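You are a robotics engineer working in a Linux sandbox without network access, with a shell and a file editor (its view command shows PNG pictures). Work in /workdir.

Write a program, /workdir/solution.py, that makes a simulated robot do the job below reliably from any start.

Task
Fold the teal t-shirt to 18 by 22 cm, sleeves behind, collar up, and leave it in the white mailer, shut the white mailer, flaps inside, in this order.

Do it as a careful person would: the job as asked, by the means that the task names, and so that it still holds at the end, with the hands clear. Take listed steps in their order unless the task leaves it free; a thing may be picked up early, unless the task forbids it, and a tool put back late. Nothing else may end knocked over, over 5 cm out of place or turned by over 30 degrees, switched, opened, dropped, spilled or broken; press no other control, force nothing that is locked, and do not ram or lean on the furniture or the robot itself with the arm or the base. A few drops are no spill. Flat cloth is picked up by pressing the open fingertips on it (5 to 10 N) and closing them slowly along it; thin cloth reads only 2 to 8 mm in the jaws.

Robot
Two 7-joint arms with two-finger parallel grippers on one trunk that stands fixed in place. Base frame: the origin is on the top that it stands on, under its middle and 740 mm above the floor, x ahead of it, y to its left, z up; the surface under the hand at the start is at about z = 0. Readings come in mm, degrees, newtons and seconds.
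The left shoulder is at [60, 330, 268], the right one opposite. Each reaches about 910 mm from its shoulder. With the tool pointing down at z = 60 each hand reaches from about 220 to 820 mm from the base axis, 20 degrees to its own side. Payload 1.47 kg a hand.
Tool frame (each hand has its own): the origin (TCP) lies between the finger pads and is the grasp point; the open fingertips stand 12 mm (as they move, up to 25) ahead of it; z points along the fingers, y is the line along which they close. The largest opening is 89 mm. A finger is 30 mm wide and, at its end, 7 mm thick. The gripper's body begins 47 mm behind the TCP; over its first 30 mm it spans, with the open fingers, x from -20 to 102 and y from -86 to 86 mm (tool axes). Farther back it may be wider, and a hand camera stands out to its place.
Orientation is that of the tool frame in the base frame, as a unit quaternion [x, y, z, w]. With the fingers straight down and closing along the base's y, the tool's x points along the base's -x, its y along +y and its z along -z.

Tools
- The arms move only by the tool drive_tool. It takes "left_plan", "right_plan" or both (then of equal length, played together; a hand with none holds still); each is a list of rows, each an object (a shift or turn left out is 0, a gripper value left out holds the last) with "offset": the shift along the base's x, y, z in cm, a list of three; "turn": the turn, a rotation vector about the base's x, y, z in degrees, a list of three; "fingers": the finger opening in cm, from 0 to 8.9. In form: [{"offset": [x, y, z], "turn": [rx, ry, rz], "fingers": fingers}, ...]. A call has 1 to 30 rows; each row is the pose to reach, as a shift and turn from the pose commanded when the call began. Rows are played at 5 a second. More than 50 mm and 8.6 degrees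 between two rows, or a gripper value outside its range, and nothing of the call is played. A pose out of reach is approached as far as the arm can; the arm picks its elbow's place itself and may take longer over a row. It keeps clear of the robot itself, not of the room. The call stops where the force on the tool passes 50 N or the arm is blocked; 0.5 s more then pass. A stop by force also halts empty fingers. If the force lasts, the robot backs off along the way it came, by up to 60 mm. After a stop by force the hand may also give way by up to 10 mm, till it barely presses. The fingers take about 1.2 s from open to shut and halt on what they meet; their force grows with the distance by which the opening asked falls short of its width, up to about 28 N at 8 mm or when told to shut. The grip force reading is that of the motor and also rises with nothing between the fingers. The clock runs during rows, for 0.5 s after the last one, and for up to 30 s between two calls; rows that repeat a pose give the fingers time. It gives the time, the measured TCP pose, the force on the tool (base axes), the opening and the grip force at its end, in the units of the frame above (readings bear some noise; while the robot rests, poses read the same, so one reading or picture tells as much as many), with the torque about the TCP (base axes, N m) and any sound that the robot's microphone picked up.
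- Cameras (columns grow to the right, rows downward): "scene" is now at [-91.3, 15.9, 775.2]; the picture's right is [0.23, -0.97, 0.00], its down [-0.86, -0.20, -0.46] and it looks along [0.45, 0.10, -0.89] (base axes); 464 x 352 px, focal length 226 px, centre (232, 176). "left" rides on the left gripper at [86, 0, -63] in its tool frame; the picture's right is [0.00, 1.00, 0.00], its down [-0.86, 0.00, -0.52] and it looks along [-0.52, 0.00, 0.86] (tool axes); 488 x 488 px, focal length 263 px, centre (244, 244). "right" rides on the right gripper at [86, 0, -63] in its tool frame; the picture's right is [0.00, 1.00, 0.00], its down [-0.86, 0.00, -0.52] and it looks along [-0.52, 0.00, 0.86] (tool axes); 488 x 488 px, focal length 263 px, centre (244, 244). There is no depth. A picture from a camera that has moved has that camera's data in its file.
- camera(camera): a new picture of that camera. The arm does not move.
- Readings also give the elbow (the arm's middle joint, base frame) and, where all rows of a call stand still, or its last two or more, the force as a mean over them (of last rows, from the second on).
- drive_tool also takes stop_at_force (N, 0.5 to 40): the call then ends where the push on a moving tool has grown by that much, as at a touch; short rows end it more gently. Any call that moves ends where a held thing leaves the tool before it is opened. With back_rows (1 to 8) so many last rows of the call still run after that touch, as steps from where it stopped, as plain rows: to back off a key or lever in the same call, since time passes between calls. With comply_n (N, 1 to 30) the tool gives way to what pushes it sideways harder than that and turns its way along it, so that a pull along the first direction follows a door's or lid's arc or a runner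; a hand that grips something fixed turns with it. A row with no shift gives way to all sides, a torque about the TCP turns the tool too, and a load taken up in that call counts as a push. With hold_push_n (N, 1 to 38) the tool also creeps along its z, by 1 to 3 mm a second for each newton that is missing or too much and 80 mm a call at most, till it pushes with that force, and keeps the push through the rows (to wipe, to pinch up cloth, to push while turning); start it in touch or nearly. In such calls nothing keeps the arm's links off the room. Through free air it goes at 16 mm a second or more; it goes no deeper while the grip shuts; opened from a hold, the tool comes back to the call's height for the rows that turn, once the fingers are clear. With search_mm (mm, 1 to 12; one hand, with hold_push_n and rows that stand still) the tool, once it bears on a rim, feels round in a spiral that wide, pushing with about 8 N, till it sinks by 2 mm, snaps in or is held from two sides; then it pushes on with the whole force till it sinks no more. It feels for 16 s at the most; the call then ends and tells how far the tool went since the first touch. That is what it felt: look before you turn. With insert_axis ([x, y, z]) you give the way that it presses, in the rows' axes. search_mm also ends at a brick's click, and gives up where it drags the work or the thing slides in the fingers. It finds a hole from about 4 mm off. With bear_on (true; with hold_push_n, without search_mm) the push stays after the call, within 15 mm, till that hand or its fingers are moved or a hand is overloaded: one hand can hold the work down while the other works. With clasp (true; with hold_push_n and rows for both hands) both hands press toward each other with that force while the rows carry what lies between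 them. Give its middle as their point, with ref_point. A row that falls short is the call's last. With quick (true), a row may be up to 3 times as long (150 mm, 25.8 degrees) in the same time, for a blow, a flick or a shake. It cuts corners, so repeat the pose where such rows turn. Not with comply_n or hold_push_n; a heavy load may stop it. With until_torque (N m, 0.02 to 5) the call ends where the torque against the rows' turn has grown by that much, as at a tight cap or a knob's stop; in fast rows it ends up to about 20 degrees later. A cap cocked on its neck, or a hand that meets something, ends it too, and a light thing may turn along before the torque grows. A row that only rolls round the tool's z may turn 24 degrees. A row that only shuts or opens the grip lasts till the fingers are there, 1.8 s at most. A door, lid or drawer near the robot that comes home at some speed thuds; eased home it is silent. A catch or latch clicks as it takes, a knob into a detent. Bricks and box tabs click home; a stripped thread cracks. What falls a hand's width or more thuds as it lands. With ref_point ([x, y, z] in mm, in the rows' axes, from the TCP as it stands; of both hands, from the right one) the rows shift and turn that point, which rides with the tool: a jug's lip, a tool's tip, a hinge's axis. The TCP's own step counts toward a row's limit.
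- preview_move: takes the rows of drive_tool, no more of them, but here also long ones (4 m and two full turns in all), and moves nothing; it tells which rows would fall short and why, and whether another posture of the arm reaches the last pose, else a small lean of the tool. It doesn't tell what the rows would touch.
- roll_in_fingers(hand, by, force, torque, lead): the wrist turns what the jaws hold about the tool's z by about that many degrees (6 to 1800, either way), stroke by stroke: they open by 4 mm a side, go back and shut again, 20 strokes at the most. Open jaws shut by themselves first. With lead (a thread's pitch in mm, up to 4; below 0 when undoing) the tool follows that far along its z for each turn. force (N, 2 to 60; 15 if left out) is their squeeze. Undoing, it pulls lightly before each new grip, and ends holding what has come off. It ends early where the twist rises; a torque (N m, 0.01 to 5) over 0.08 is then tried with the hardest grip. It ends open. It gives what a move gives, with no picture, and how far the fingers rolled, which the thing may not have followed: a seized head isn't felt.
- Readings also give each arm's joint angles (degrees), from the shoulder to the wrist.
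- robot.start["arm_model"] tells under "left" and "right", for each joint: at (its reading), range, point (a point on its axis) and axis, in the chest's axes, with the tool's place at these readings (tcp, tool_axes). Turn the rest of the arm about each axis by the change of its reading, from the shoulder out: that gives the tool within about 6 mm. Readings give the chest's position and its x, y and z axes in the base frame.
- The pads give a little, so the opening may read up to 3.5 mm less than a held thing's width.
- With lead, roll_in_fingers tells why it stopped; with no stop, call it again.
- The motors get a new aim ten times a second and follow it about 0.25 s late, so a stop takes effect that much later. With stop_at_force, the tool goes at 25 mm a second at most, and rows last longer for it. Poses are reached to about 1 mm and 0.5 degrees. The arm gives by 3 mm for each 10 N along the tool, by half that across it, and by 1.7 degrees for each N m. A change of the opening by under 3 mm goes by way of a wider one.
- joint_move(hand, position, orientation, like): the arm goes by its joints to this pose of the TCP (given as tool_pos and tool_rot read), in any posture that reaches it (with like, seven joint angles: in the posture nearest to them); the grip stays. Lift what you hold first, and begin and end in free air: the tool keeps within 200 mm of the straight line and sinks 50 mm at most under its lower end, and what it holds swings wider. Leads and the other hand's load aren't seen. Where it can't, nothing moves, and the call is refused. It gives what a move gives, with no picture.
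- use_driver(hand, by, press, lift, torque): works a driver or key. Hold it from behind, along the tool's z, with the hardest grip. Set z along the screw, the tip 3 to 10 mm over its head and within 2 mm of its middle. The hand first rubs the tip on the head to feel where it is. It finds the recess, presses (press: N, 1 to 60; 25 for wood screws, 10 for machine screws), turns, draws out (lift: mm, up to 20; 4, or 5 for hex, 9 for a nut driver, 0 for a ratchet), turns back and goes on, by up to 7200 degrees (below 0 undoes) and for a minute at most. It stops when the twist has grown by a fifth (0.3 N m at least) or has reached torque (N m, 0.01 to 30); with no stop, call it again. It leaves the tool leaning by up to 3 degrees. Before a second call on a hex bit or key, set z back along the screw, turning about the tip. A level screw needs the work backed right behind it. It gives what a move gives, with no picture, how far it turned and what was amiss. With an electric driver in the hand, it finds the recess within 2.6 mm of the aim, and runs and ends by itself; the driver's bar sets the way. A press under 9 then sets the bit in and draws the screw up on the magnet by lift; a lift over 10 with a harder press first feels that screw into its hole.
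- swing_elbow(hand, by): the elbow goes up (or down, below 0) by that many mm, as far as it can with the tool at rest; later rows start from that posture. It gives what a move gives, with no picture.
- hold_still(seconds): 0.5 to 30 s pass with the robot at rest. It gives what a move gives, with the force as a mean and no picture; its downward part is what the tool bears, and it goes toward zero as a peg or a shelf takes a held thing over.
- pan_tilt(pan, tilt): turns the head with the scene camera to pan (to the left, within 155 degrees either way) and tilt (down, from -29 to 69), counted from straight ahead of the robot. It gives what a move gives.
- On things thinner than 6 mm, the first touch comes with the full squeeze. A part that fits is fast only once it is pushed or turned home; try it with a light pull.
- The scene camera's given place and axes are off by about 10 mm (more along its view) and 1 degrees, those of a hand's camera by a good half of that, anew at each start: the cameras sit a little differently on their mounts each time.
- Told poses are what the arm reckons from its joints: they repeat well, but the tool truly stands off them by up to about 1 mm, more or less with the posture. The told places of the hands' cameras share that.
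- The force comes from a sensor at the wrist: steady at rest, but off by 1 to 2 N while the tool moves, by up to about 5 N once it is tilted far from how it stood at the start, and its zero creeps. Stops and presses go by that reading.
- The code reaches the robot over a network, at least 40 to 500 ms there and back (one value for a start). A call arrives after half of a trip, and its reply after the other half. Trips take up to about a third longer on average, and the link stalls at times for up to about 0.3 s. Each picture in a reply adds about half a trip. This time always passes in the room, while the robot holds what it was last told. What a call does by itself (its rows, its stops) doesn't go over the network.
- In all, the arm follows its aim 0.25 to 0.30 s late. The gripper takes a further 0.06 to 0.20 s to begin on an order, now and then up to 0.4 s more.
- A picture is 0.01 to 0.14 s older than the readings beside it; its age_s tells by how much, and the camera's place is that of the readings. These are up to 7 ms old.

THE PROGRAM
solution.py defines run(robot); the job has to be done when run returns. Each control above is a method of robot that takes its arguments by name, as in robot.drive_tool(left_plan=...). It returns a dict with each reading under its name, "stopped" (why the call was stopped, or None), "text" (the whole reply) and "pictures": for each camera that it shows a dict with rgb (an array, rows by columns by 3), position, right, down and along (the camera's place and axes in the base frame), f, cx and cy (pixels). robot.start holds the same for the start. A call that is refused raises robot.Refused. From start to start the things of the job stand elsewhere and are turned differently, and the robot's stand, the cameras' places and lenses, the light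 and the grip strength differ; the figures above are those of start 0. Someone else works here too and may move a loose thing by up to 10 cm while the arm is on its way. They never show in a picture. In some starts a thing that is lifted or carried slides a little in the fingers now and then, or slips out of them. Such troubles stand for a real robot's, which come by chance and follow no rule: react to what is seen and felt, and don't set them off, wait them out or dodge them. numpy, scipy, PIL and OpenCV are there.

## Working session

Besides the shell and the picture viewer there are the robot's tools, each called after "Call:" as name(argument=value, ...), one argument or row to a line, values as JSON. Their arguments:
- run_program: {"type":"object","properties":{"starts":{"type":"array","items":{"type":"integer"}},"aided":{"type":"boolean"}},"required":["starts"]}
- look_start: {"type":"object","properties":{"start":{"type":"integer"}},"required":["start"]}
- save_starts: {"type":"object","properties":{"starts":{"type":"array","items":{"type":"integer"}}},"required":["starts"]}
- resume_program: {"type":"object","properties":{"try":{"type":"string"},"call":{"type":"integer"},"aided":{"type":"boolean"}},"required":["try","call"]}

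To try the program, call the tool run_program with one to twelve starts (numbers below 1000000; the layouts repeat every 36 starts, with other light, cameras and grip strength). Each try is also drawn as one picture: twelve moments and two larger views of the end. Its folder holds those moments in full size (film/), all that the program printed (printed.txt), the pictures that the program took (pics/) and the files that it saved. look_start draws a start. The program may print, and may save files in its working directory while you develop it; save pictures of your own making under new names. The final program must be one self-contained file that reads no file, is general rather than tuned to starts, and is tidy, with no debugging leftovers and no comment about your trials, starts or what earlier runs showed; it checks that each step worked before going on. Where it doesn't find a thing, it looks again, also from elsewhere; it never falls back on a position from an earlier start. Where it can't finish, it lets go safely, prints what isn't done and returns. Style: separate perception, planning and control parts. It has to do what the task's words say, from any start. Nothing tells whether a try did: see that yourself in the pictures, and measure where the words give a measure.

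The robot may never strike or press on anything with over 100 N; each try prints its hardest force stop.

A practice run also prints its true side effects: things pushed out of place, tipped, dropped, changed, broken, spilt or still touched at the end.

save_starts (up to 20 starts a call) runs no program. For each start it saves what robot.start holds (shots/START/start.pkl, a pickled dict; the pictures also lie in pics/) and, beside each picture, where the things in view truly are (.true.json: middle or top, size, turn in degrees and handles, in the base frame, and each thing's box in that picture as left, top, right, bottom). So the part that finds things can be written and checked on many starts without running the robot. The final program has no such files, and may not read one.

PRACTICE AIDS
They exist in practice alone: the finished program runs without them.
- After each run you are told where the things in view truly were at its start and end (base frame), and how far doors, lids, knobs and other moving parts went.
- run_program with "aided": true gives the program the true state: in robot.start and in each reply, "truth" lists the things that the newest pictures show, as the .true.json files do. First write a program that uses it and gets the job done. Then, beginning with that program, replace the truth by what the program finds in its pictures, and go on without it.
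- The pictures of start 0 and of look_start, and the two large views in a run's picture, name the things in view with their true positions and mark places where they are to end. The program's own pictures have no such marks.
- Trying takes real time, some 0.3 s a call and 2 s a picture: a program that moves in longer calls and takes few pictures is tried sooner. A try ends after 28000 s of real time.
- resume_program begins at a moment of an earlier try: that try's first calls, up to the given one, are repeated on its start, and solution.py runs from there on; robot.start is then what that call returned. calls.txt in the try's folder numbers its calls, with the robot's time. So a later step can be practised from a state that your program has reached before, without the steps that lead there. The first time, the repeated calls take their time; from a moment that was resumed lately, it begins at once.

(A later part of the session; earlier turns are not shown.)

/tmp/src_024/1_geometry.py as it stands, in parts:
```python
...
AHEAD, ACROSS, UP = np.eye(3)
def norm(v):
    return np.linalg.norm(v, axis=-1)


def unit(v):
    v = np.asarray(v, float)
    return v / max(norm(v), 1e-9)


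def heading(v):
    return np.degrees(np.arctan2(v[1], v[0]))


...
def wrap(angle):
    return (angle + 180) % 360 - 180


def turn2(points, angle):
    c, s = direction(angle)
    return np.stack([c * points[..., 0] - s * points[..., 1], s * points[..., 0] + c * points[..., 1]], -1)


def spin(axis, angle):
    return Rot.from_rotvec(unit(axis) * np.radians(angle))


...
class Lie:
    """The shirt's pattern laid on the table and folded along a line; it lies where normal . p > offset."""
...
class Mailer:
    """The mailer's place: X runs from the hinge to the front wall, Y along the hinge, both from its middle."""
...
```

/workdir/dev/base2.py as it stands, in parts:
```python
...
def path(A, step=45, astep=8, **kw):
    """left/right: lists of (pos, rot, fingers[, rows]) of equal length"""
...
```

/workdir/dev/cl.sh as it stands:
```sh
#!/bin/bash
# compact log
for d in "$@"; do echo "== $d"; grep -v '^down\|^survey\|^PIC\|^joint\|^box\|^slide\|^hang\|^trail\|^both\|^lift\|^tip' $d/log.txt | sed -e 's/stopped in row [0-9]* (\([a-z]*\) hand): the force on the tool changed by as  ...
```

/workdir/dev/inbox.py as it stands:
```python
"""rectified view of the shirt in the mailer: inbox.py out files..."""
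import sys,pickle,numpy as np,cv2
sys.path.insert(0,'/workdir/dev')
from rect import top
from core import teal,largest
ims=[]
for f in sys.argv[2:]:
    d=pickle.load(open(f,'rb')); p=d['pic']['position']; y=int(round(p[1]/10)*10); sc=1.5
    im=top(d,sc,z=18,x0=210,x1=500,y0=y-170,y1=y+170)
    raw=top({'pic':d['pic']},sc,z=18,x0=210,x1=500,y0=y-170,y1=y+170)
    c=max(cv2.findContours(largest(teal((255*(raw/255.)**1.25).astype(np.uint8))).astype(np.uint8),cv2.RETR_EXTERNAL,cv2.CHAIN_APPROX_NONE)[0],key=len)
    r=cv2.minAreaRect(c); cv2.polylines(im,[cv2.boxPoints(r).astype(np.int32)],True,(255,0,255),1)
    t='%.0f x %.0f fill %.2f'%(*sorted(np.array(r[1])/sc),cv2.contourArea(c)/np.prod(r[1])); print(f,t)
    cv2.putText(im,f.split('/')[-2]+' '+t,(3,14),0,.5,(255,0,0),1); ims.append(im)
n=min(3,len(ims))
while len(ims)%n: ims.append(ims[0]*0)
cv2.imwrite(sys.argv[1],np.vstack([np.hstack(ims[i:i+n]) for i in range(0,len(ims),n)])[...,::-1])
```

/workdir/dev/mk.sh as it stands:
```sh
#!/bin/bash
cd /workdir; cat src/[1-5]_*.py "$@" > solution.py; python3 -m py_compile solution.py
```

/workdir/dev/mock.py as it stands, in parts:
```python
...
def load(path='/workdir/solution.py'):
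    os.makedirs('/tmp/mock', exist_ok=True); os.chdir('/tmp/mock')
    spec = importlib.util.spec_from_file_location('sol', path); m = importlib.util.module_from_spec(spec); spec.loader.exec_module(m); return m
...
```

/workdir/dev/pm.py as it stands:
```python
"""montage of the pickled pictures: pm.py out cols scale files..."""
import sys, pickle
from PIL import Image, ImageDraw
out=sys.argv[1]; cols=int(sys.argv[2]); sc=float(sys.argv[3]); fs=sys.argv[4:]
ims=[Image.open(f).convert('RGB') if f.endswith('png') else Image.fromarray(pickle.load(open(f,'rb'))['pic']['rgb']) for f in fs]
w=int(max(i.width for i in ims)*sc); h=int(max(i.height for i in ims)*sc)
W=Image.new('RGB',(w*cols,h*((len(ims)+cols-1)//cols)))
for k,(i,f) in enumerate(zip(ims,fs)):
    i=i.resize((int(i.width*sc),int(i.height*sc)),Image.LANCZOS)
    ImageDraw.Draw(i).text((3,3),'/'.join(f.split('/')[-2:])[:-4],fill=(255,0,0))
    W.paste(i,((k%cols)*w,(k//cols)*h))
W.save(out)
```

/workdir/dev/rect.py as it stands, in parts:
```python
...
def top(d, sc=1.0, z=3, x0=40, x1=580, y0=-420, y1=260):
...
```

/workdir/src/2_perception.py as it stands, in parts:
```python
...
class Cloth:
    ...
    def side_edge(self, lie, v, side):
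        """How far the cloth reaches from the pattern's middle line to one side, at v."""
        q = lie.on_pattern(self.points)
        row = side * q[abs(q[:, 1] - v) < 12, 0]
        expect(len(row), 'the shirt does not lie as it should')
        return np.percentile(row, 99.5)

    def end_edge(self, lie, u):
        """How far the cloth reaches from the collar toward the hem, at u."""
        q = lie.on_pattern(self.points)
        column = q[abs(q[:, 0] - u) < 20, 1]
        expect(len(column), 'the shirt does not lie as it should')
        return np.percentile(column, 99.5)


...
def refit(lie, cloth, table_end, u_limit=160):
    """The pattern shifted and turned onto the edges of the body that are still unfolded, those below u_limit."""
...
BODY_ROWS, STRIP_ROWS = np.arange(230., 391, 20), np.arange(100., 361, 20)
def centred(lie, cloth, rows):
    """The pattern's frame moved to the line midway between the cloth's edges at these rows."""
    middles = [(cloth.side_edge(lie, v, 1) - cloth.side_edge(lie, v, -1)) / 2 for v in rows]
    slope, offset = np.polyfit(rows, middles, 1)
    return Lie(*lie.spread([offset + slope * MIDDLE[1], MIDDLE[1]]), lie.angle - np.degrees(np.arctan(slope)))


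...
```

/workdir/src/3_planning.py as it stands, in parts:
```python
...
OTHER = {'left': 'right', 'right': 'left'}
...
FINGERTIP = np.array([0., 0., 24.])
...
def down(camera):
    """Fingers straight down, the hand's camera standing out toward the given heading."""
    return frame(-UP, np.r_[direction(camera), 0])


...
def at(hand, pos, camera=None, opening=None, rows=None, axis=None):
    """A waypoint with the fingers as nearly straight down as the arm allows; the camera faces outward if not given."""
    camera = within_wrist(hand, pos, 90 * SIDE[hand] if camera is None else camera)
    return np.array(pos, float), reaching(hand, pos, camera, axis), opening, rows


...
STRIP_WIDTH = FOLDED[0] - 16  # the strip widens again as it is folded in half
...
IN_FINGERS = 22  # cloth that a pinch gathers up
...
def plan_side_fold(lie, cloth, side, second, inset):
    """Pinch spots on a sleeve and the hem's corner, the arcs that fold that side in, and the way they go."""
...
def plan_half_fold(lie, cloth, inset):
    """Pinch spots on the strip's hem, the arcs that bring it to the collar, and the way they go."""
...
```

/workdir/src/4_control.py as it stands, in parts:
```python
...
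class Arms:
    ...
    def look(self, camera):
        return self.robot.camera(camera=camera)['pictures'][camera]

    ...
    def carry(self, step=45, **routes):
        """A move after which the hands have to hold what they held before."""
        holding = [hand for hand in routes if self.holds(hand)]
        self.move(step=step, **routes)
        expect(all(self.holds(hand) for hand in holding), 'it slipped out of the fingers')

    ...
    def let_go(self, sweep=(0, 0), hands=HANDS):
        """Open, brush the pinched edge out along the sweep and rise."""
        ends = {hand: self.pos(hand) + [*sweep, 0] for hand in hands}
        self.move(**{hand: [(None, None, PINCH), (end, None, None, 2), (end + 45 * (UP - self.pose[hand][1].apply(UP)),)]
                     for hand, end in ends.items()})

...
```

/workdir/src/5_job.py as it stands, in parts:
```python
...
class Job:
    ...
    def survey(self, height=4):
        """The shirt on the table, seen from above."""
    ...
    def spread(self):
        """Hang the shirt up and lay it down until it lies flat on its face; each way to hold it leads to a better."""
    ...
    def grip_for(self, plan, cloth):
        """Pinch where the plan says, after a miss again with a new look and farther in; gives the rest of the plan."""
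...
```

```bash
cd /workdir; for s in 36 38 39 41 123456 314159 500010 777777; do echo "== $s"; grep "camera_error\|NEXT\|missing_area\|STACK\|SETBACK\|!!" runs/025_start$s/log.txt | cut -c1-150 | tail -12; done
```

```text
== 36
   = NEXT tips
   = camera_error [-4.  1.  0.]
   = NEXT hem
   = missing_area 640
   = NEXT shoulders
   = NEXT hem
   = missing_area 288
   = STACK 167,217 at 367,-39 h-2 fill 0.93 True
   = STACK 167,217 at 367,-38 h-1 fill 0.93 True
   = STACK 173,236 at 346,327 h86 fill 0.92 True
== 38
   = NEXT tips
   = camera_error [2.5 5.  0. ]
   = NEXT hem
   = missing_area 1008
   = STACK 202,213 at 370,-7 h1 fill 0.88 True
   = STACK 202,212 at 370,-7 h0 fill 0.89 True
   = STACK 199,227 at 342,314 h89 fill 0.87 True
== 39
   = missing_area 11472
   = NEXT tips
   = NEXT shoulders
   = NEXT hem
   = missing_area 1136
   = STACK 189,199 at 372,-9 h5 fill 0.88 True
   = STACK 189,200 at 373,-9 h6 fill 0.88 True
   = STACK 225,209 at 354,334 h93 fill 0.88 True
SETBACK the shirt measures 225 by 209 mm
   = NEXT tips
   = NEXT hem
   = missing_area 128
== 41
   = NEXT tips
   = camera_error [-3.   4.5  0. ]
   = NEXT tips
   = NEXT shoulders
   = NEXT hem
   = missing_area 2480
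   = STACK 176,203 at 379,2 h2 fill 0.92 True
   = STACK 177,203 at 379,3 h4 fill 0.92 True
   = STACK 188,211 at 339,341 h85 fill 0.91 True
== 123456
   = NEXT tips
   = camera_error [-3. -6.  0.]
   = NEXT hem
   = missing_area 2704
   = NEXT shoulders
   = NEXT hem
   = missing_area 432
   = STACK 179,194 at 375,-11 h6 fill 0.90 True
   = STACK 179,194 at 375,-12 h6 fill 0.90 True
   = STACK 194,219 at 352,337 h97 fill 0.77 False
== 314159
   = NEXT tips
   = camera_error [-5.5  3.   0. ]
   = NEXT hem
   = missing_area 144
   = STACK 180,218 at 365,-20 h0 fill 0.93 True
   = STACK 180,218 at 365,-20 h0 fill 0.93 True
   = STACK 183,231 at 343,337 h97 fill 0.94 True
== 500010
   = NEXT tips
   = camera_error [ 8.5 -4.5  0. ]
   = NEXT hem
   = missing_area 0
   = STACK 174,230 at 365,-33 h4 fill 0.93 True
   = STACK 174,230 at 365,-33 h4 fill 0.93 True
   = STACK 172,238 at 346,337 h90 fill 0.92 True
== 777777
   = NEXT tips
   = camera_error [6. 4. 0.]
   = NEXT tips
   = NEXT shoulders
   = NEXT tips
   = NEXT shoulders
   = NEXT hem
   = missing_area 1616
   = STACK 180,220 at 359,-38 h-1 fill 0.93 True
   = STACK 180,221 at 359,-38 h-1 fill 0.93 True
   = STACK 181,234 at 355,309 h94 fill 0.93 True
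```

```bash
cd /workdir; cat dev/stages.py; python3 dev/stages.py pics/m.png 0.55 runs/025_start{38,39,41,123456,36,314159}; python3 - <<'E'
import pickle,glob
for s in ('36','38','123456','314159'):
    f=sorted(glob.glob(f'/workdir/runs/025_start{s}/p*_view_mailer.pkl'))[-1]
    d=pickle.load(open(f,'rb'))
    print(s,[t for t in d['truth'] if 'shirt' in t['name']])
E
```

```text
"""flat, side1, strip, half, stack of the first fold in each run: stages.py out scale rundirs"""
import sys,re,glob,pickle,numpy as np,cv2
sys.path.insert(0,'/workdir/dev')
from rect import top
rows=[]; sc=float(sys.argv[2])
for run in sys.argv[3:]:
    last=None; ids=[]
    for l in open(run+'/log.txt'):
        g=re.match(r'PIC (\d+) right survey',l)
        if g: last=int(g.group(1))
        if re.search('= (plan_|STACK)',l) and last not in ids: ids.append(last)
    ims=[]
    for k,i in enumerate(ids[:5]):
        d=pickle.load(open(glob.glob('%s/p%02d_*'%(run,i))[0],'rb')); w=(250,250,130,130,130)[k]
        im=top(d,sc,z=8,x0=70,x1=560,y0=-20-w,y1=-20+w); cv2.putText(im,run.split('start')[-1]+' p%d'%i,(3,12),0,.42,(255,0,0),1); ims.append(im)
    rows.append(np.hstack(ims))
if len(rows)%2: rows.append(rows[0]*0)
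cv2.imwrite(sys.argv[1],np.vstack([np.hstack(rows[i:i+2]) for i in range(0,len(rows),2)])[...,::-1])
36 [{'name': 'teal t-shirt', 'centre': [346.0, 341.0, 16.0], 'corners': [[405.0, 202.0, 21.0], [425.0, 431.0, 26.0], [275.0, 422.0, 12.0], [261.0, 236.0, 4.0]], 'top_z': 48.0, 'own_corners': [[370.0, 249.0, 8.0], [308.0, 255.0, 6.0], [313.0, 280.0, 12.0], [276.0, 321.0, 17.0]], 'lies_open': 0.26, 'neck': [355.0, 216.0, 6.0]}]
38 [{'name': 'teal t-shirt', 'centre': [351.0, 328.0, 15.0], 'corners': [[445.0, 405.0, 23.0], [283.0, 434.0, 21.0], [244.0, 242.0, 5.0], [443.0, 211.0, 14.0]], 'top_z': 39.0, 'own_corners': [[388.0, 205.0, 13.0], [260.0, 244.0, 24.0], [385.0, 302.0, 16.0], [307.0, 311.0, 19.0]], 'lies_open': 0.28, 'neck': [335.0, 216.0, 5.0]}]
123456 [{'name': 'teal t-shirt', 'centre': [350.0, 344.0, 17.0], 'corners': [[466.0, 267.0, 13.0], [425.0, 440.0, 17.0], [265.0, 419.0, 30.0], [266.0, 228.0, 24.0]], 'top_z': 45.0, 'own_corners': [[455.0, 263.0, 15.0], [310.0, 223.0, 17.0], [382.0, 313.0, 21.0], [289.0, 332.0, 13.0]], 'lies_open': 0.25, 'neck': [374.0, 237.0, 15.0]}]
314159 [{'name': 'teal t-shirt', 'centre': [348.0, 342.0, 16.0], 'corners': [[449.0, 240.0, 18.0], [427.0, 437.0, 19.0], [266.0, 432.0, 23.0], [280.0, 227.0, 28.0]], 'top_z': 41.0, 'own_corners': [[389.0, 242.0, 9.0], [324.0, 253.0, 14.0], [310.0, 286.0, 13.0], [321.0, 299.0, 18.0]], 'lies_open': 0.27, 'neck': [380.0, 230.0, 9.0]}]
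```

View /workdir/pics/m.png

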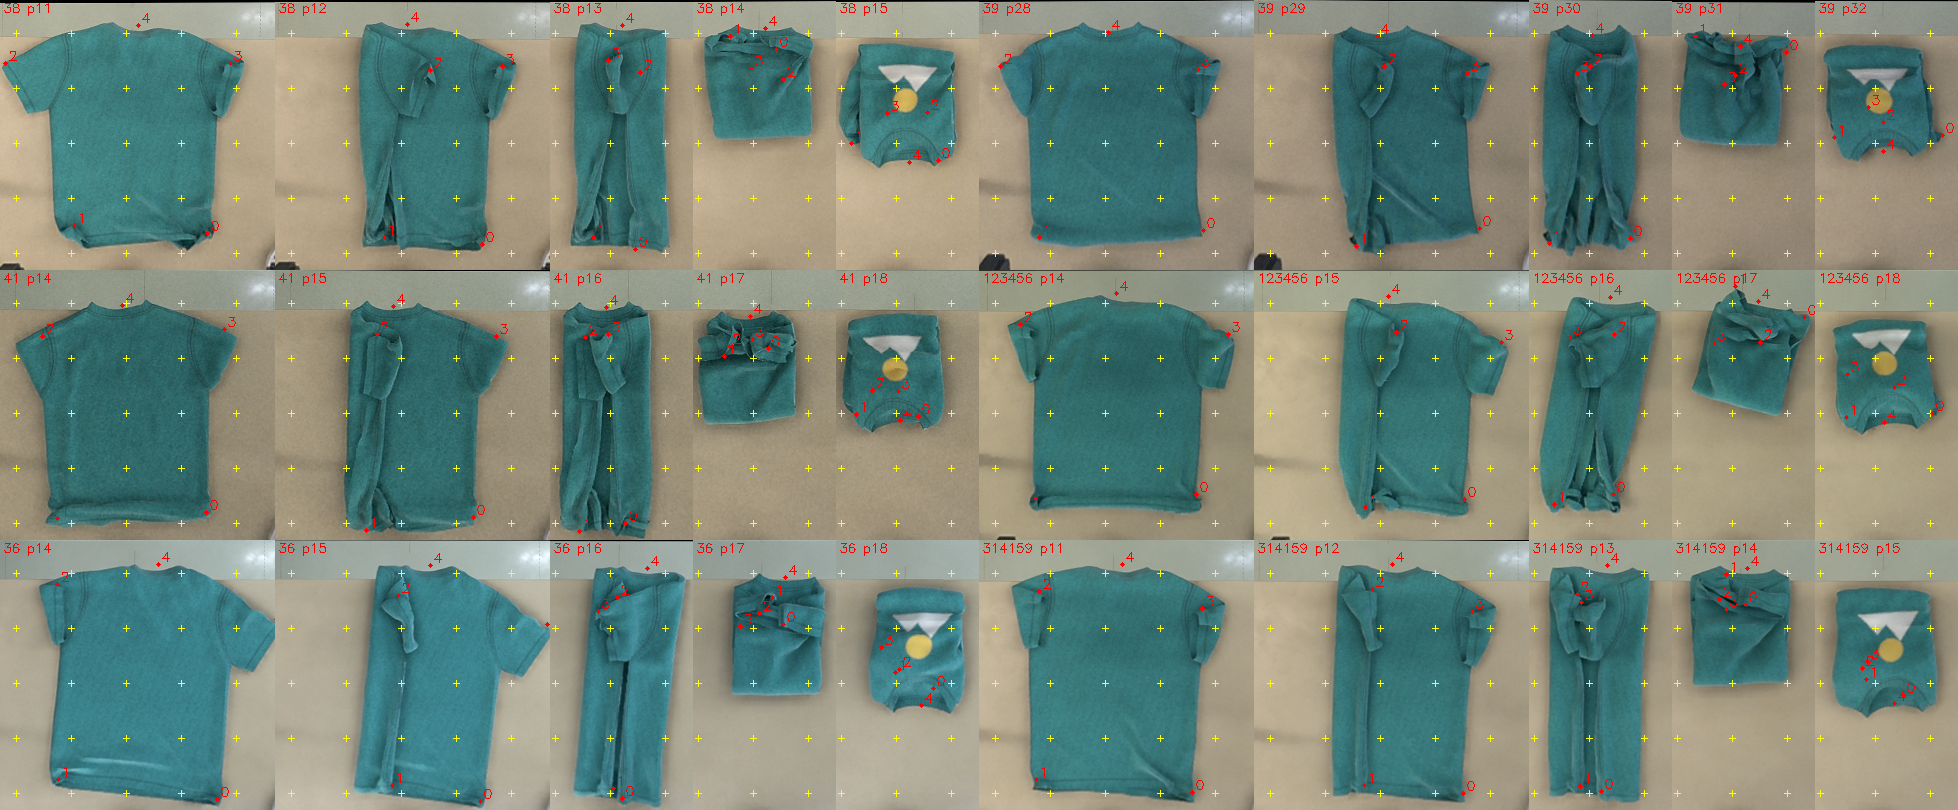

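```bash
cd /workdir; for s in 38 39 41 123456; do echo "== $s"; grep -n -m1 -B7 -A8 "plan_side_fold" runs/025_start$s/log.txt | cut -c1-190; done; head -5 runs/025_start41/calls.txt; cat dev/res.sh dev/y3.py
```

```text
== 38
51-   = shows_print True
52-lay<lay_by_hem t104  L 155,103,37 F0,0,-0 o3.9 R 155,-133,38 F0,0,0 o4.4 real942
53-let_go<lay t107  L 129,103,128 F0,0,-0 o43.9 R 138,-133,128 F-0,0,-0 o44.4 real974
54-survey<spread t111  L 419,251,320 F0,-0,0 o43.9 R 297,-40,403 F0,0,-0 o88.8 real981
55-PIC 11 right survey 135,-148,32|150,94,17|444,220,8|444,-189,22 neck 514,-21,-25 top 32.0 box 363,442 -5.0
56-   = refit 348,-20 91
57-   = missing_area 1008
58:   = plan_side_fold 100:224/194 140:230/191 220:151/149 300:147/147 360:145/143 end 435
59-pinch<grip_for t114  L 429,206,25 F-0,0,3 o43.9 R 152,112,26 F-0,-1,6 o43.9 real995
60-pinch<grip_for t120  L 430,205,26 F0,-2,6 o4.8 R 153,112,28 F0,-0,7 o3.9 real1076
61-fold_side<fold t123  L 428,-39,38 F-0,0,0 o4.8 R 153,58,38 F0,0,0 o3.9 real1133
62-let_go<fold_side t126  L 427,-63,128 F0,-0,0 o43.7 R 152,32,128 F-0,0,-0 o43.9 real1165
63-survey<fold_side t129  L 419,250,320 F0,-0,-0 o43.7 R 296,-41,403 F0,-0,-0 o88.8 real1170
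64-PIC 12 right survey 116,-147,27|128,31,21|432,-53,26|440,-183,22 neck 515,-11,-18 top 32.0 box 363,442 -5.0
65-   = refit 344,-9 86
66-   = plan_side_fold 100:85/195 140:85/187 220:78/155 300:67/157 360:56/156 end 437
== 39
209-lay<lay_by_hem t477  L 156,121,38 F1,-0,1 o4.3 R 155,-151,38 F-0,0,1 o4.7 real4763
210-let_go<lay t479  L 136,121,128 F1,-0,1 o43.2 R 142,-151,127 F-0,1,0 o43.9 real4782
211-survey<spread t485  L 421,250,320 F0,-0,1 o43.2 R 296,-40,403 F-0,-0,1 o88.6 real4790
212-joint t487  L 421,250,320 F0,-0,1 o43.2 R 296,-40,403 F0,0,1 o88.6 real4791
213-PIC 28 right survey 141,-178,5|128,120,3|439,191,10|433,-169,28 neck 501,-5,1 top 41.0 box 364,447 -5.0
214-   = refit 345,-11 92
215-   = missing_area 1136
216:   = plan_side_fold 100:195/183 140:191/192 220:151/159 300:150/151 360:151/149 end 437
217-pinch<grip_for t491  L 420,175,26 F-0,-1,7 o43.9 R 140,121,27 F-1,-1,9 o44.3 real4806
218-pinch<grip_for t493  L 421,174,28 F0,-2,9 o4.7 R 141,122,28 F0,-1,10 o3.2 real4827
219-fold_side<fold t496  L 425,9,39 F0,0,1 o4.7 R 142,48,38 F0,1,1 o3.2 real4866
220-let_go<fold_side t498  L 425,-15,128 F0,0,1 o43.6 R 142,23,128 F-0,0,1 o44.3 real4891
221-survey<fold_side t501  L 420,250,320 F1,-0,1 o43.6 R 297,-41,402 F0,0,0 o88.9 real4898
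222-PIC 29 right survey 144,-180,4|111,43,22|439,-7,32|426,-159,28 neck 494,6,2 top 37.0 box 364,447 -5.0
223-   = refit 343,2 93
224-   = plan_side_fold 100:81/178 140:83/199 220:82/168 300:80/156 360:69/157 end 451
== 41
87-stretch<lay_by_hem t183 stopped in row 1 (left hand): the force on the tool changed by as much as was asked; the c L 400,114,480 F0,-2,-0 o5.1 R 400,-164,480 F-1,2,0 o4.5 real1913
88-lay<lay_by_hem t188  L 154,116,38 F0,-0,0 o5.1 R 155,-146,38 F-0,0,0 o3.8 real1994
89-let_go<lay t191  L 134,116,129 F0,-0,-0 o44.2 R 141,-146,127 F-1,-0,1 o44.2 real2018
90-survey<spread t197  L 420,251,321 F-0,-0,-0 o44.2 R 296,-40,403 F-0,-0,0 o88.3 real2024
91-PIC 14 right survey 120,-146,2|108,126,8|439,153,1|451,-179,3 neck 496,8,2 top 30.0 box 364,438 -4.0
92-   = refit 338,-0 91
93-   = missing_area 2480
94:   = plan_side_fold 100:191/199 140:185/194 220:150/150 300:147/147 360:145/144 end 434
95-pinch<grip_for t201  L 413,178,27 F-1,-1,7 o44.8 R 126,124,28 F-1,-1,7 o44.2 real2040
96-pinch<grip_for t204  L 414,178,29 F-1,0,11 o4.5 R 126,124,29 F-0,-1,9 o2.6 real2080
97-fold_side<fold t207  L 418,24,39 F-0,0,1 o3.8 R 128,61,38 F-0,0,1 o2.6 real2133
98-let_go<fold_side t209  L 417,-1,128 F0,0,-0 o44.2 R 129,36,128 F0,0,1 o44.5 real2168
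99-survey<fold_side t212  L 420,250,321 F-0,0,-0 o44.2 R 296,-40,404 F0,0,0 o89.0 real2179
100-PIC 15 right survey 110,-130,2|87,64,5|443,43,16|440,-173,2 neck 493,14,3 top 30.0 box 364,438 -4.0
101-   = refit 323,15 88
102-   = plan_side_fold 100:78/206 140:78/191 220:78/156 300:76/156 360:80/156 end 437
== 123456
77-   = shows_print True
78-lay<lay_by_hem t150  L 155,120,38 F0,-0,0 o4.4 R 155,-150,38 F0,0,0 o4.4 real1336
79-let_go<lay t153  L 134,119,128 F-0,-0,1 o44.4 R 142,-150,127 F1,0,0 o43.7 real1362
80-survey<spread t156  L 420,250,320 F-0,0,0 o44.4 R 297,-40,403 F0,-0,-0 o88.8 real1370
81-PIC 14 right survey 151,-166,17|145,127,25|461,154,21|442,-223,13 neck 517,-20,-19 top 37.0 box 365,448 -5.0
82-   = refit 363,-16 88
83-   = missing_area 432
84:   = plan_side_fold 100:193/185 140:196/206 220:161/182 300:150/151 360:149/149 end 435
85-pinch<grip_for t161  L 452,167,27 F-1,-1,7 o44.4 R 159,125,27 F-0,-2,9 o44.8 real1393
86-pinch<grip_for t163  L 453,166,28 F-1,-2,10 o4.4 R 159,126,28 F1,-0,9 o4.8 real1434
87-fold_side<fold t166  L 443,-8,38 F-1,0,1 o4.4 R 156,60,38 F0,0,1 o4.8 real1488
88-let_go<fold_side t168  L 442,-32,127 F-0,0,-0 o43.7 R 155,34,128 F1,0,1 o43.7 real1522
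89-survey<fold_side t171  L 420,250,320 F-0,0,0 o43.7 R 296,-41,403 F1,-0,0 o88.4 real1530
90-joint t173  L 420,250,320 F-0,-0,0 o43.7 R 296,-40,403 F0,-0,-0 o88.4 real1531
91-PIC 15 right survey 143,-152,19|128,28,26|447,-29,15|428,-220,12 neck 512,-15,-18 top 42.0 box 365,448 -5.0
92-   = refit 363,-5 85
1 1.1 s drive_tool
2 5.3 s joint_move
3 9.1 s joint_move
4 10.3 s pan_tilt
5 10.3 s camera
#!/bin/bash
cd /workdir; date; d=$1; dev/cl.sh $d; grep PIC $d/log.txt | cut -c1-170; python3 dev/inbox.py pics/a.png $d/*left_box.pkl; python3 dev/pm.py pics/c.png 3 1.1 $d/*scene*.pkl; python3 - <<'F'
import cv2,numpy as np
a,c=[cv2.imread('pics/%s.png'%k) for k in 'ac']
W=np.zeros((a.shape[0]+c.shape[0],max(a.shape[1],c.shape[1]),3),np.uint8); W[:c.shape[0],:c.shape[1]]=c; W[c.shape[0]:,:a.shape[1]]=a; cv2.imwrite('pics/m.png',W)
F
_rtf = ready_to_fold; _n = [0]
def ready_to_fold(*a):
    _n[0] += 1
    return _rtf(*a) and _n[0] > 1
```

```bash
cd /workdir; grep -n " 15[3-9]\.[0-9] s" runs/025_start123456/calls.txt; grep -n " 1\(0[7-9]\|1[0-4]\)\.[0-9] s" runs/025_start38/calls.txt;  grep -n " 19[5-9]\.[0-9] s" runs/025_start41/calls.txt; cat dev/rect.py; cat dev/pm.py; cat dev/y2.py
```

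```text
59:59 155.9 s drive_tool
60:60 156.0 s camera
41:41 107.2 s drive_tool
42:42 110.7 s drive_tool
43:43 110.9 s camera
44:44 114.3 s drive_tool
71:71 196.9 s drive_tool
72:72 197.0 s camera
"""rectified top views: rect.py out cols scale files..."""
import sys, pickle, numpy as np, cv2
sys.path.insert(0,'/workdir/dev')
from core import project
def top(d, sc=1.0, z=3, x0=40, x1=580, y0=-420, y1=260):
    pic=d['pic']
    xs=np.arange(x1,x0,-1/sc); ys=np.arange(y1,y0,-1/sc)
    X,Y=np.meshgrid(xs,ys,indexing='ij')
    uv=project(pic,np.dstack([X,Y,np.full(X.shape,z)])).astype(np.float32)-.5
    im=cv2.remap(pic['rgb'],uv[...,0],uv[...,1],cv2.INTER_CUBIC)
    im=np.ascontiguousarray(np.clip(255*(im/255.)**0.8,0,255).astype(np.uint8))
    P=lambda p:(int((y1-p[1])*sc),int((x1-p[0])*sc))
    for x in range(int(np.ceil(x0/100))*100,x1,100):
        for y in range(int(np.ceil(y0/100))*100,y1,100):
            cv2.drawMarker(im,P((x,y)),(255,255,0),cv2.MARKER_CROSS,7)
    for t in d.get('truth') or []:
        if 'shirt' in t['name']:
            for i,c in enumerate(t['own_corners']+[t['neck']]):
                cv2.circle(im,P(c),2,(255,0,0),-1); cv2.putText(im,'01234'[i],(P(c)[0]+3,P(c)[1]-3),0,.45,(255,0,0),1)
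    return im
if __name__=='__main__':
    out=sys.argv[1]; cols=int(sys.argv[2]); sc=float(sys.argv[3]); ims=[]
    for f in sys.argv[4:]:
        im=top(pickle.load(open(f,'rb')),sc); cv2.putText(im,'/'.join(f.split('/')[-2:])[:-4],(3,12),0,.42,(255,0,0),1); ims.append(im)
    while len(ims)%cols: ims.append(ims[0]*0)
    cv2.imwrite(out,np.vstack([np.hstack(ims[i:i+cols]) for i in range(0,len(ims),cols)])[...,::-1])
"""montage of the pickled pictures: pm.py out cols scale files..."""
import sys, pickle
from PIL import Image, ImageDraw
out=sys.argv[1]; cols=int(sys.argv[2]); sc=float(sys.argv[3]); fs=sys.argv[4:]
ims=[Image.open(f).convert('RGB') if f.endswith('png') else Image.fromarray(pickle.load(open(f,'rb'))['pic']['rgb']) for f in fs]
w=int(max(i.width for i in ims)*sc); h=int(max(i.height for i in ims)*sc)
W=Image.new('RGB',(w*cols,h*((len(ims)+cols-1)//cols)))
for k,(i,f) in enumerate(zip(ims,fs)):
    i=i.resize((int(i.width*sc),int(i.height*sc)),Image.LANCZOS)
    ImageDraw.Draw(i).text((3,3),'/'.join(f.split('/')[-2:])[:-4],fill=(255,0,0))
    W.paste(i,((k%cols)*w,(k//cols)*h))
W.save(out)
log('WALL', time.strftime('%H:%M:%S'))
_mv = Arms.move
CAP = [7000]
def _capped(self, *a, **k):
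    if time.time() - T0 > CAP[0]: raise RuntimeError('development time cap')
    return _mv(self, *a, **k)
Arms.move = _capped
_ce = camera_error
def camera_error(*a):
    r = _ce(*a); log('   = camera_error', r); return r
_nh = next_hold
def next_hold(*a):
    r = _nh(*a); log('   = NEXT', r[0]); return r
```

```bash
cd /workdir; cat > dev/z1.py <<'E'
CASES = {156: ((365, 448, -5), (-3, -6), (363, -16, 88)), 111: ((363, 442, -5), (2.5, 5), (348, -20, 91)),
         197: ((364, 438, -4), (-3, 4.5), (338, 0, 91))}
def begin(robot):
    job = Job(robot)
    m, e, l = CASES[min(CASES, key=lambda t: abs(t - robot.start['time_s']))]
    job.mailer, job.camera_error = Mailer(*m), np.r_[e, 0.]
    job.parking = job.mailer
    cloth = job.survey()
    return job, centred(refit(Lie(*l), cloth, job.table_end), cloth, BODY_ROWS), cloth
def fold_side(self, lie, cloth, side, second):
    arcs, way = self.grip_for(lambda seen, more: plan_side_fold(lie, seen, side, second, 12 + more), cloth)
    hem = 'right' if side == 1 else 'left'
    self.arms.look(hem)
    for a, b in ((0, 6), (6, 9), (9, 12)):
        self.arms.carry(**{h: arcs[h][a:b] for h in arcs}); self.arms.look(hem)
    self.arms.let_go(25 * way); self.arms.look(hem)
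    return self.survey()
Job.fold_side = fold_side
def run(robot):
    job, lie, cloth = begin(robot)
    cloth = job.fold_side(lie, cloth, 1, False)
    lie = refit(lie, cloth, job.table_end, 60)
    cloth = job.fold_side(lie, cloth, -1, True)
    plan_half_fold(centred(lie, cloth, STRIP_ROWS), cloth, 15)
E
cat > dev/z2.py <<'E'
def arc(hand, start, end, camera, height, end_height, bulge=0):
    way = unit(end - start)
    return [at(hand, [*(start + (end - start) * (1 - np.cos(t)) / 2 + bulge * np.sin(t) * way), z + height * np.sin(t)], camera,
               axis=down(camera).apply(ACROSS))
            for t, z in np.linspace([0, 28], [np.pi, end_height], 13)[1:]]
_arc = arc
def arc(hand, start, end, camera, height, end_height):
    if end_height != 38: return _arc(hand, start, end, camera, height, end_height)
    return _arc(hand, start, end, camera, max(height, 52), end_height, 25 if norm(end - start) < 120 else 10)
E
dev/mk.sh dev/z2.py dev/trace.py dev/y2.py dev/z1.py
```

```text
(no output)
```

Call:
resume_program(
  try="025_start123456",
  call=60,
  aided=true,
)

```text
start 123456: the program ran to its end; ended at 205 s after 29 calls; force stops 0; side effects: none; picture: runs/026_start123456/film.png
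truly, at the start (base frame, mm): white mailer inside top [316.0, 380.0, 3.0], turned 90.0 degrees; teal t-shirt middle [178.0, -54.0, 26.0], its own corners (two of the hem, then the upper outer ends) [[160.0, -46.0, 1.0], [194.0, -105.0, 1.0], [216.0, -141.0, 5.0], [112.0, 19.0, 1.0]], the middle of its top edge [178.0, -169.0, 1.0], 24% lying open; white mailer middle [320.0, 380.0, 2.0], turned 90.0 degrees; white mailer right wall top middle [320.0, 520.0, 60.0], turned to 89.6 degrees (shut 90.0, open 0.0); white mailer right inner wall middle [320.0, 516.0, 31.0], turned to 89.7 degrees (shut 90.0, open 0.0); white mailer right outer wall middle [320.0, 523.0, 31.0], turned to 89.5 degrees (shut 90.0, open 0.0); white mailer tuck flap middle [206.0, 380.0, 310.0], turned to 0.0 degrees (shut 90.0, open 0.0); white mailer lid middle [206.0, 380.0, 172.0], turned to -0.0 degrees (shut 90.0, open 0.0); white mailer front wall middle [434.0, 380.0, 30.0], turned to 90.0 degrees (shut 90.0, open 0.0); white mailer left lid wing middle [206.0, 226.0, 180.0], turned to -0.0 degrees (shut 90.0, open 0.0); white mailer left wall top middle [320.0, 240.0, 60.0], turned to 89.6 degrees (shut 90.0, open 0.0); white mailer left front ear middle [381.0, 240.0, 29.0], turned to 89.8 degrees (shut 90.0, open 0.0); pencil tin middle [345.0, 710.0, 8.0], turned 86.0 degrees; white mailer left outer wall middle [320.0, 236.0, 31.0], turned to 89.5 degrees (shut 90.0, open 0.0); white mailer back wall middle [206.0, 380.0, 31.0], turned to 90.0 degrees (shut 90.0, open 0.0); white mailer left inner wall middle [320.0, 244.0, 31.0], turned to 89.7 degrees (shut 90.0, open 0.0)
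truly, at the end (base frame, mm): teal t-shirt middle [323.0, -7.0, 11.0], its own corners (two of the hem, then the upper outer ends) [[149.0, -71.0, 40.0], [167.0, 84.0, 44.0], [435.0, -37.0, 20.0], [434.0, 22.0, 31.0]], the middle of its top edge [511.0, -30.0, -10.0], 42% lying open; white mailer middle [365.0, 448.0, 2.0], turned 85.0 degrees; white mailer left lid wing middle [237.0, 305.0, 180.0], turned to -0.0 degrees (shut 90.0, open 0.0); white mailer tuck flap middle [249.0, 458.0, 310.0], turned to -0.0 degrees (shut 90.0, open 0.0); white mailer left wall top middle [353.0, 309.0, 60.0], turned to 89.6 degrees (shut 90.0, open 0.0); white mailer left outer wall middle [352.0, 305.0, 31.0], turned to 89.5 degrees (shut 90.0, open 0.0); white mailer lid middle [250.0, 458.0, 172.0], turned to -0.5 degrees (shut 90.0, open 0.0); white mailer front wall middle [478.0, 438.0, 30.0], turned to 89.8 degrees (shut 90.0, open 0.0); white mailer back wall middle [251.0, 458.0, 31.0], turned to 90.0 degrees (shut 90.0, open 0.0); white mailer right lid wing middle [264.0, 612.0, 180.0], turned to -0.0 degrees (shut 90.0, open 0.0); white mailer right inner wall middle [377.0, 584.0, 31.0], turned to 89.7 degrees (shut 90.0, open 0.0)
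truly, parts that move: white mailer right wall top turns from 90 (shut) to 0 (open) degrees: 89.6 at the start, 89.6 to 89.6 on the way, 89.6 at the end; white mailer right inner wall turns from 90 (shut) to 0 (open) degrees: 89.7 at the start, 89.7 to 89.7 on the way, 89.7 at the end; white mailer right outer wall turns from 90 (shut) to 0 (open) degrees: 89.5 at the start, 89.5 to 89.5 on the way, 89.5 at the end; white mailer tuck flap turns from 90 (shut) to 0 (open) degrees: 0 at the start, 0 to 0 on the way, -0 at the end; white mailer lid turns from 90 (shut) to 0 (open) degrees: -0 at the start, -0.5 to -0 on the way, -0.5 at the end; white mailer front wall turns from 90 (shut) to 0 (open) degrees: 90 at the start, 89.8 to 90 on the way, 89.8 at the end; white mailer left lid wing turns from 90 (shut) to 0 (open) degrees: -0 at the start, -0 to -0 on the way, -0 at the end; white mailer left wall top turns from 90 (shut) to 0 (open) degrees: 89.6 at the start, 89.6 to 89.6 on the way, 89.6 at the end
```

Call:
resume_program(
  try="025_start38",
  call=43,
  aided=true,
)

```text
start 38: the program ran to its end; ended at 159 s after 28 calls; force stops 0; side effects: none; picture: runs/027_start38/film.png
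truly, at the start (base frame, mm): white mailer inside top [352.0, 318.0, 3.0], turned 85.0 degrees; teal t-shirt middle [178.0, -54.0, 26.0], its own corners (two of the hem, then the upper outer ends) [[160.0, -46.0, 1.0], [194.0, -105.0, 1.0], [216.0, -141.0, 5.0], [112.0, 19.0, 1.0]], the middle of its top edge [178.0, -169.0, 1.0], 24% lying open; white mailer middle [356.0, 318.0, 2.0], turned 85.0 degrees; white mailer right lid wing middle [257.0, 482.0, 180.0], turned to -0.0 degrees (shut 90.0, open 0.0); white mailer tuck flap middle [242.0, 329.0, 310.0], turned to 0.0 degrees (shut 90.0, open 0.0); white mailer right wall top middle [369.0, 458.0, 60.0], turned to 89.6 degrees (shut 90.0, open 0.0); white mailer lid middle [242.0, 329.0, 172.0], turned to -0.0 degrees (shut 90.0, open 0.0); white mailer right outer wall middle [369.0, 461.0, 31.0], turned to 89.5 degrees (shut 90.0, open 0.0); white mailer front wall middle [470.0, 307.0, 30.0], turned to 90.0 degrees (shut 90.0, open 0.0); white mailer back wall middle [242.0, 329.0, 31.0], turned to 90.0 degrees (shut 90.0, open 0.0); pencil tin middle [345.0, 710.0, 8.0], turned 86.0 degrees; white mailer left lid wing middle [228.0, 175.0, 180.0], turned to -0.0 degrees (shut 90.0, open 0.0); cable box middle [265.0, 710.0, 9.0], turned 90.0 degrees; white mailer left wall top middle [343.0, 178.0, 60.0], turned to 89.6 degrees (shut 90.0, open 0.0); white mailer left inner wall middle [343.0, 182.0, 31.0], turned to 89.7 degrees (shut 90.0, open 0.0); white mailer left outer wall middle [343.0, 175.0, 31.0], turned to 89.5 degrees (shut 90.0, open 0.0)
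truly, at the end (base frame, mm): teal t-shirt middle [323.0, -28.0, 8.0], its own corners (two of the hem, then the upper outer ends) [[105.0, -40.0, 10.0], [145.0, 9.0, 21.0], [420.0, -81.0, 17.0], [448.0, -19.0, 23.0]], the middle of its top edge [513.0, -21.0, -17.0], 47% lying open; white mailer middle [363.0, 442.0, 2.0], turned 85.0 degrees; white mailer left lid wing middle [235.0, 299.0, 180.0], turned to -0.0 degrees (shut 90.0, open 0.0); white mailer tuck flap middle [247.0, 452.0, 310.0], turned to -0.0 degrees (shut 90.0, open 0.0); white mailer left wall top middle [352.0, 303.0, 60.0], turned to 89.6 degrees (shut 90.0, open 0.0); white mailer left outer wall middle [351.0, 299.0, 31.0], turned to 89.5 degrees (shut 90.0, open 0.0); white mailer lid middle [249.0, 452.0, 172.0], turned to -0.6 degrees (shut 90.0, open 0.0); white mailer front wall middle [477.0, 433.0, 30.0], turned to 89.8 degrees (shut 90.0, open 0.0); white mailer back wall middle [250.0, 452.0, 31.0], turned to 90.0 degrees (shut 90.0, open 0.0); white mailer right lid wing middle [261.0, 605.0, 180.0], turned to -0.0 degrees (shut 90.0, open 0.0); white mailer right inner wall middle [375.0, 578.0, 31.0], turned to 89.7 degrees (shut 90.0, open 0.0)
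truly, parts that move: white mailer right lid wing turns from 90 (shut) to 0 (open) degrees: -0 at the start, -0 to -0 on the way, -0 at the end; white mailer tuck flap turns from 90 (shut) to 0 (open) degrees: 0 at the start, 0 to 0 on the way, -0 at the end; white mailer right wall top turns from 90 (shut) to 0 (open) degrees: 89.6 at the start, 89.6 to 89.6 on the way, 89.6 at the end; white mailer lid turns from 90 (shut) to 0 (open) degrees: -0 at the start, -0.6 to -0 on the way, -0.6 at the end; white mailer right outer wall turns from 90 (shut) to 0 (open) degrees: 89.5 at the start, 89.5 to 89.5 on the way, 89.5 at the end; white mailer front wall turns from 90 (shut) to 0 (open) degrees: 90 at the start, 89.8 to 90 on the way, 89.8 at the end; white mailer back wall turns from 90 (shut) to 0 (open) degrees: 90 at the start, 90 to 90 on the way, 90 at the end; white mailer left lid wing turns from 90 (shut) to 0 (open) degrees: -0 at the start, -0 to -0 on the way, -0 at the end
```

```bash
cd /workdir; ls -d runs/02[6-9]*; grep -h WALL runs/02[6-9]*/log.txt
```

```text
runs/026_start123456
runs/027_start38
WALL 23:44:10
WALL 00:09:26
```

```bash
cd /workdir; cat > dev/zs.py <<'E'
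"""side-fold experiment sheet: zs.py out rundirs"""
import sys,glob,pickle,numpy as np,cv2
sys.path.insert(0,'/workdir/dev')
from rect import top
rows=[]
for run in sys.argv[2:]:
    fs=sorted(glob.glob(run+'/p[0-9]*.pkl'))
    sv=[f for f in fs if 'survey' in f]; hs=[f for f in fs if 'survey' not in f]
    a=[top(pickle.load(open(f,'rb')),.8,z=8,x0=70,x1=560,y0=-20-w,y1=-20+w) for f,w in zip(sv,(240,240,130,130,130))]
    a=np.hstack(a); cv2.putText(a,run,(3,12),0,.45,(255,0,0),1)
    b=[cv2.resize(np.clip(255*(pickle.load(open(f,'rb'))['pic']['rgb'][130:424,97:391]/255)**.7,0,255).astype(np.uint8),(196,196),interpolation=cv2.INTER_AREA) for f in hs]
    if b:
        while len(b)%2: b.append(b[0]*0)
        a=np.hstack([a,np.vstack([np.hstack(b[:len(b)//2]),np.hstack(b[len(b)//2:])])[:a.shape[0]]])
    rows.append(a)
w=max(r.shape[1] for r in rows)
cv2.imwrite(sys.argv[1],np.vstack([np.pad(r,((0,0),(0,w-r.shape[1]),(0,0))) for r in rows])[...,::-1])
E
python3 dev/zs.py pics/m.png runs/026_start123456 runs/027_start38; grep "plan_\|pinch<\|fold_side<" runs/026*/log.txt | cut -c1-150
```

```text
   = plan_side_fold 100:193/184 140:195/207 220:159/186 300:150/151 360:149/149 end 437
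pinch<grip_for t162  L 451,167,27 F-1,-1,7 o45.5 R 160,125,27 F0,-1,8 o44.8 real1004
pinch<grip_for t168  L 453,167,29 F-1,-2,10 o5.9 R 161,126,28 F1,-1,9 o4.8 real1080
fold_side<run t170  L 446,71,88 F-0,-0,0 o4.8 R 157,66,85 F0,0,0 o4.8 real1103
fold_side<run t171  L 443,11,75 F-0,0,0 o4.8 R 156,52,72 F0,-0,-0 o4.8 real1116
fold_side<run t172  L 443,-8,39 F-0,0,0 o4.8 R 156,60,38 F0,0,2 o4.8 real1132
   = plan_side_fold 100:91/183 140:86/219 220:82/194 300:76/156 360:71/157 end 437
pinch<grip_for t185  L 150,-154,27 F-1,1,9 o44.8 R 419,-215,26 F-1,1,7 o44.8 real1190
pinch<grip_for t191  L 151,-155,29 F0,2,10 o4.4 R 421,-214,28 F0,2,10 o6.7 real1278
fold_side<run t194  L 152,-90,84 F-0,-0,0 o4.4 R 421,-93,104 F1,-0,0 o5.9 real1319
fold_side<run t195  L 152,-71,72 F0,0,0 o4.4 R 423,-15,86 F0,-0,0 o5.9 real1340
fold_side<run t196  L 153,-77,38 F0,1,3 o4.4 R 424,12,38 F-0,-0,1 o5.9 real1359
   = plan_half_fold 100:86/80 140:83/80 220:74/78 300:75/75 360:77/72 end 437
```

View /workdir/pics/m.png

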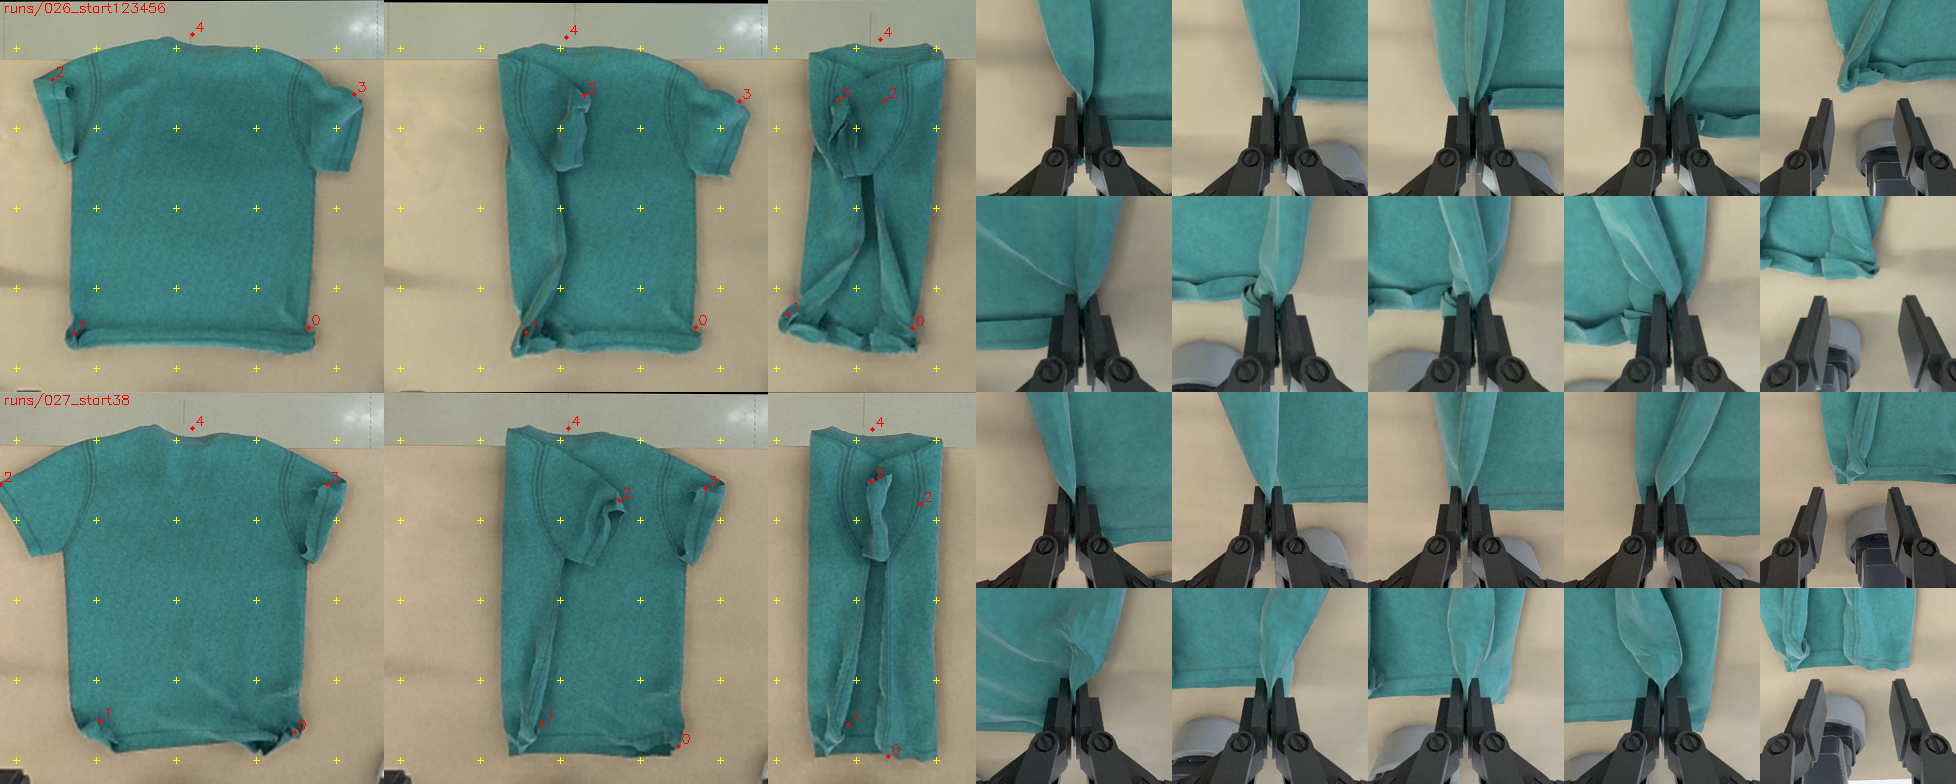

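```bash
cd /workdir; cat > dev/z2.py <<'E'
HEM_IN, LEAN, HIGH, BULGE = 14, 0, 52, 25
def arc(hand, start, end, camera, height, end_height, bulge=0, lean=0):
    way = unit(end - start); out = []
    for t, z in np.linspace([0, 28], [np.pi, end_height], 13)[1:]:
        pos, rot = at(hand, [*(start + (end - start) * (1 - np.cos(t)) / 2 + bulge * np.sin(t) * way), z + height * np.sin(t)], camera,
               axis=down(camera).apply(ACROSS))[:2]
        leant = spin(np.cross(UP, [*way, 0]), lean * np.sin(t)) * rot
        out.append((pos + rot.apply(FINGERTIP) - leant.apply(FINGERTIP), leant))
    return out
def plan_side_fold(lie, cloth, side, second, inset):
    out = turn2(np.array([side, 0.]), lie.angle)
    camera = wrap(2 * (heading(out) + 90)) / 2
    sleeve = max((140, 125, 155, 170), key=lambda v: cloth.side_edge(lie, v, side) - 0.3 * abs(v - 140))
    near = 'left' if out[1] > 0 else 'right'
    spots, arcs = {}, {}
    for hand, v in (near, sleeve), (OTHER[near], cloth.end_edge(lie, side * 120) - HEM_IN):
        u = cloth.side_edge(lie, v, side) - inset
        crease, creep = STRIP_WIDTH / 2, 3 if second else 8
        if second:
            crease += np.clip(crease - cloth.side_edge(lie, v, -side), -15, 15)
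        held = u - IN_FINGERS
        start, end = lie.spread([[side * u, v], [side * (2 * (crease + creep) - held), v]])
        spots[hand] = start, camera
        arcs[hand] = arc(hand, start, end, camera, max(0.75 * (held - crease - 12), HIGH), 38, *((10,) if hand == near else (BULGE, LEAN)))
    return spots, arcs, -out
E
dev/mk.sh dev/z2.py dev/trace.py dev/y2.py dev/z1.py
```

```text
(no output)
```

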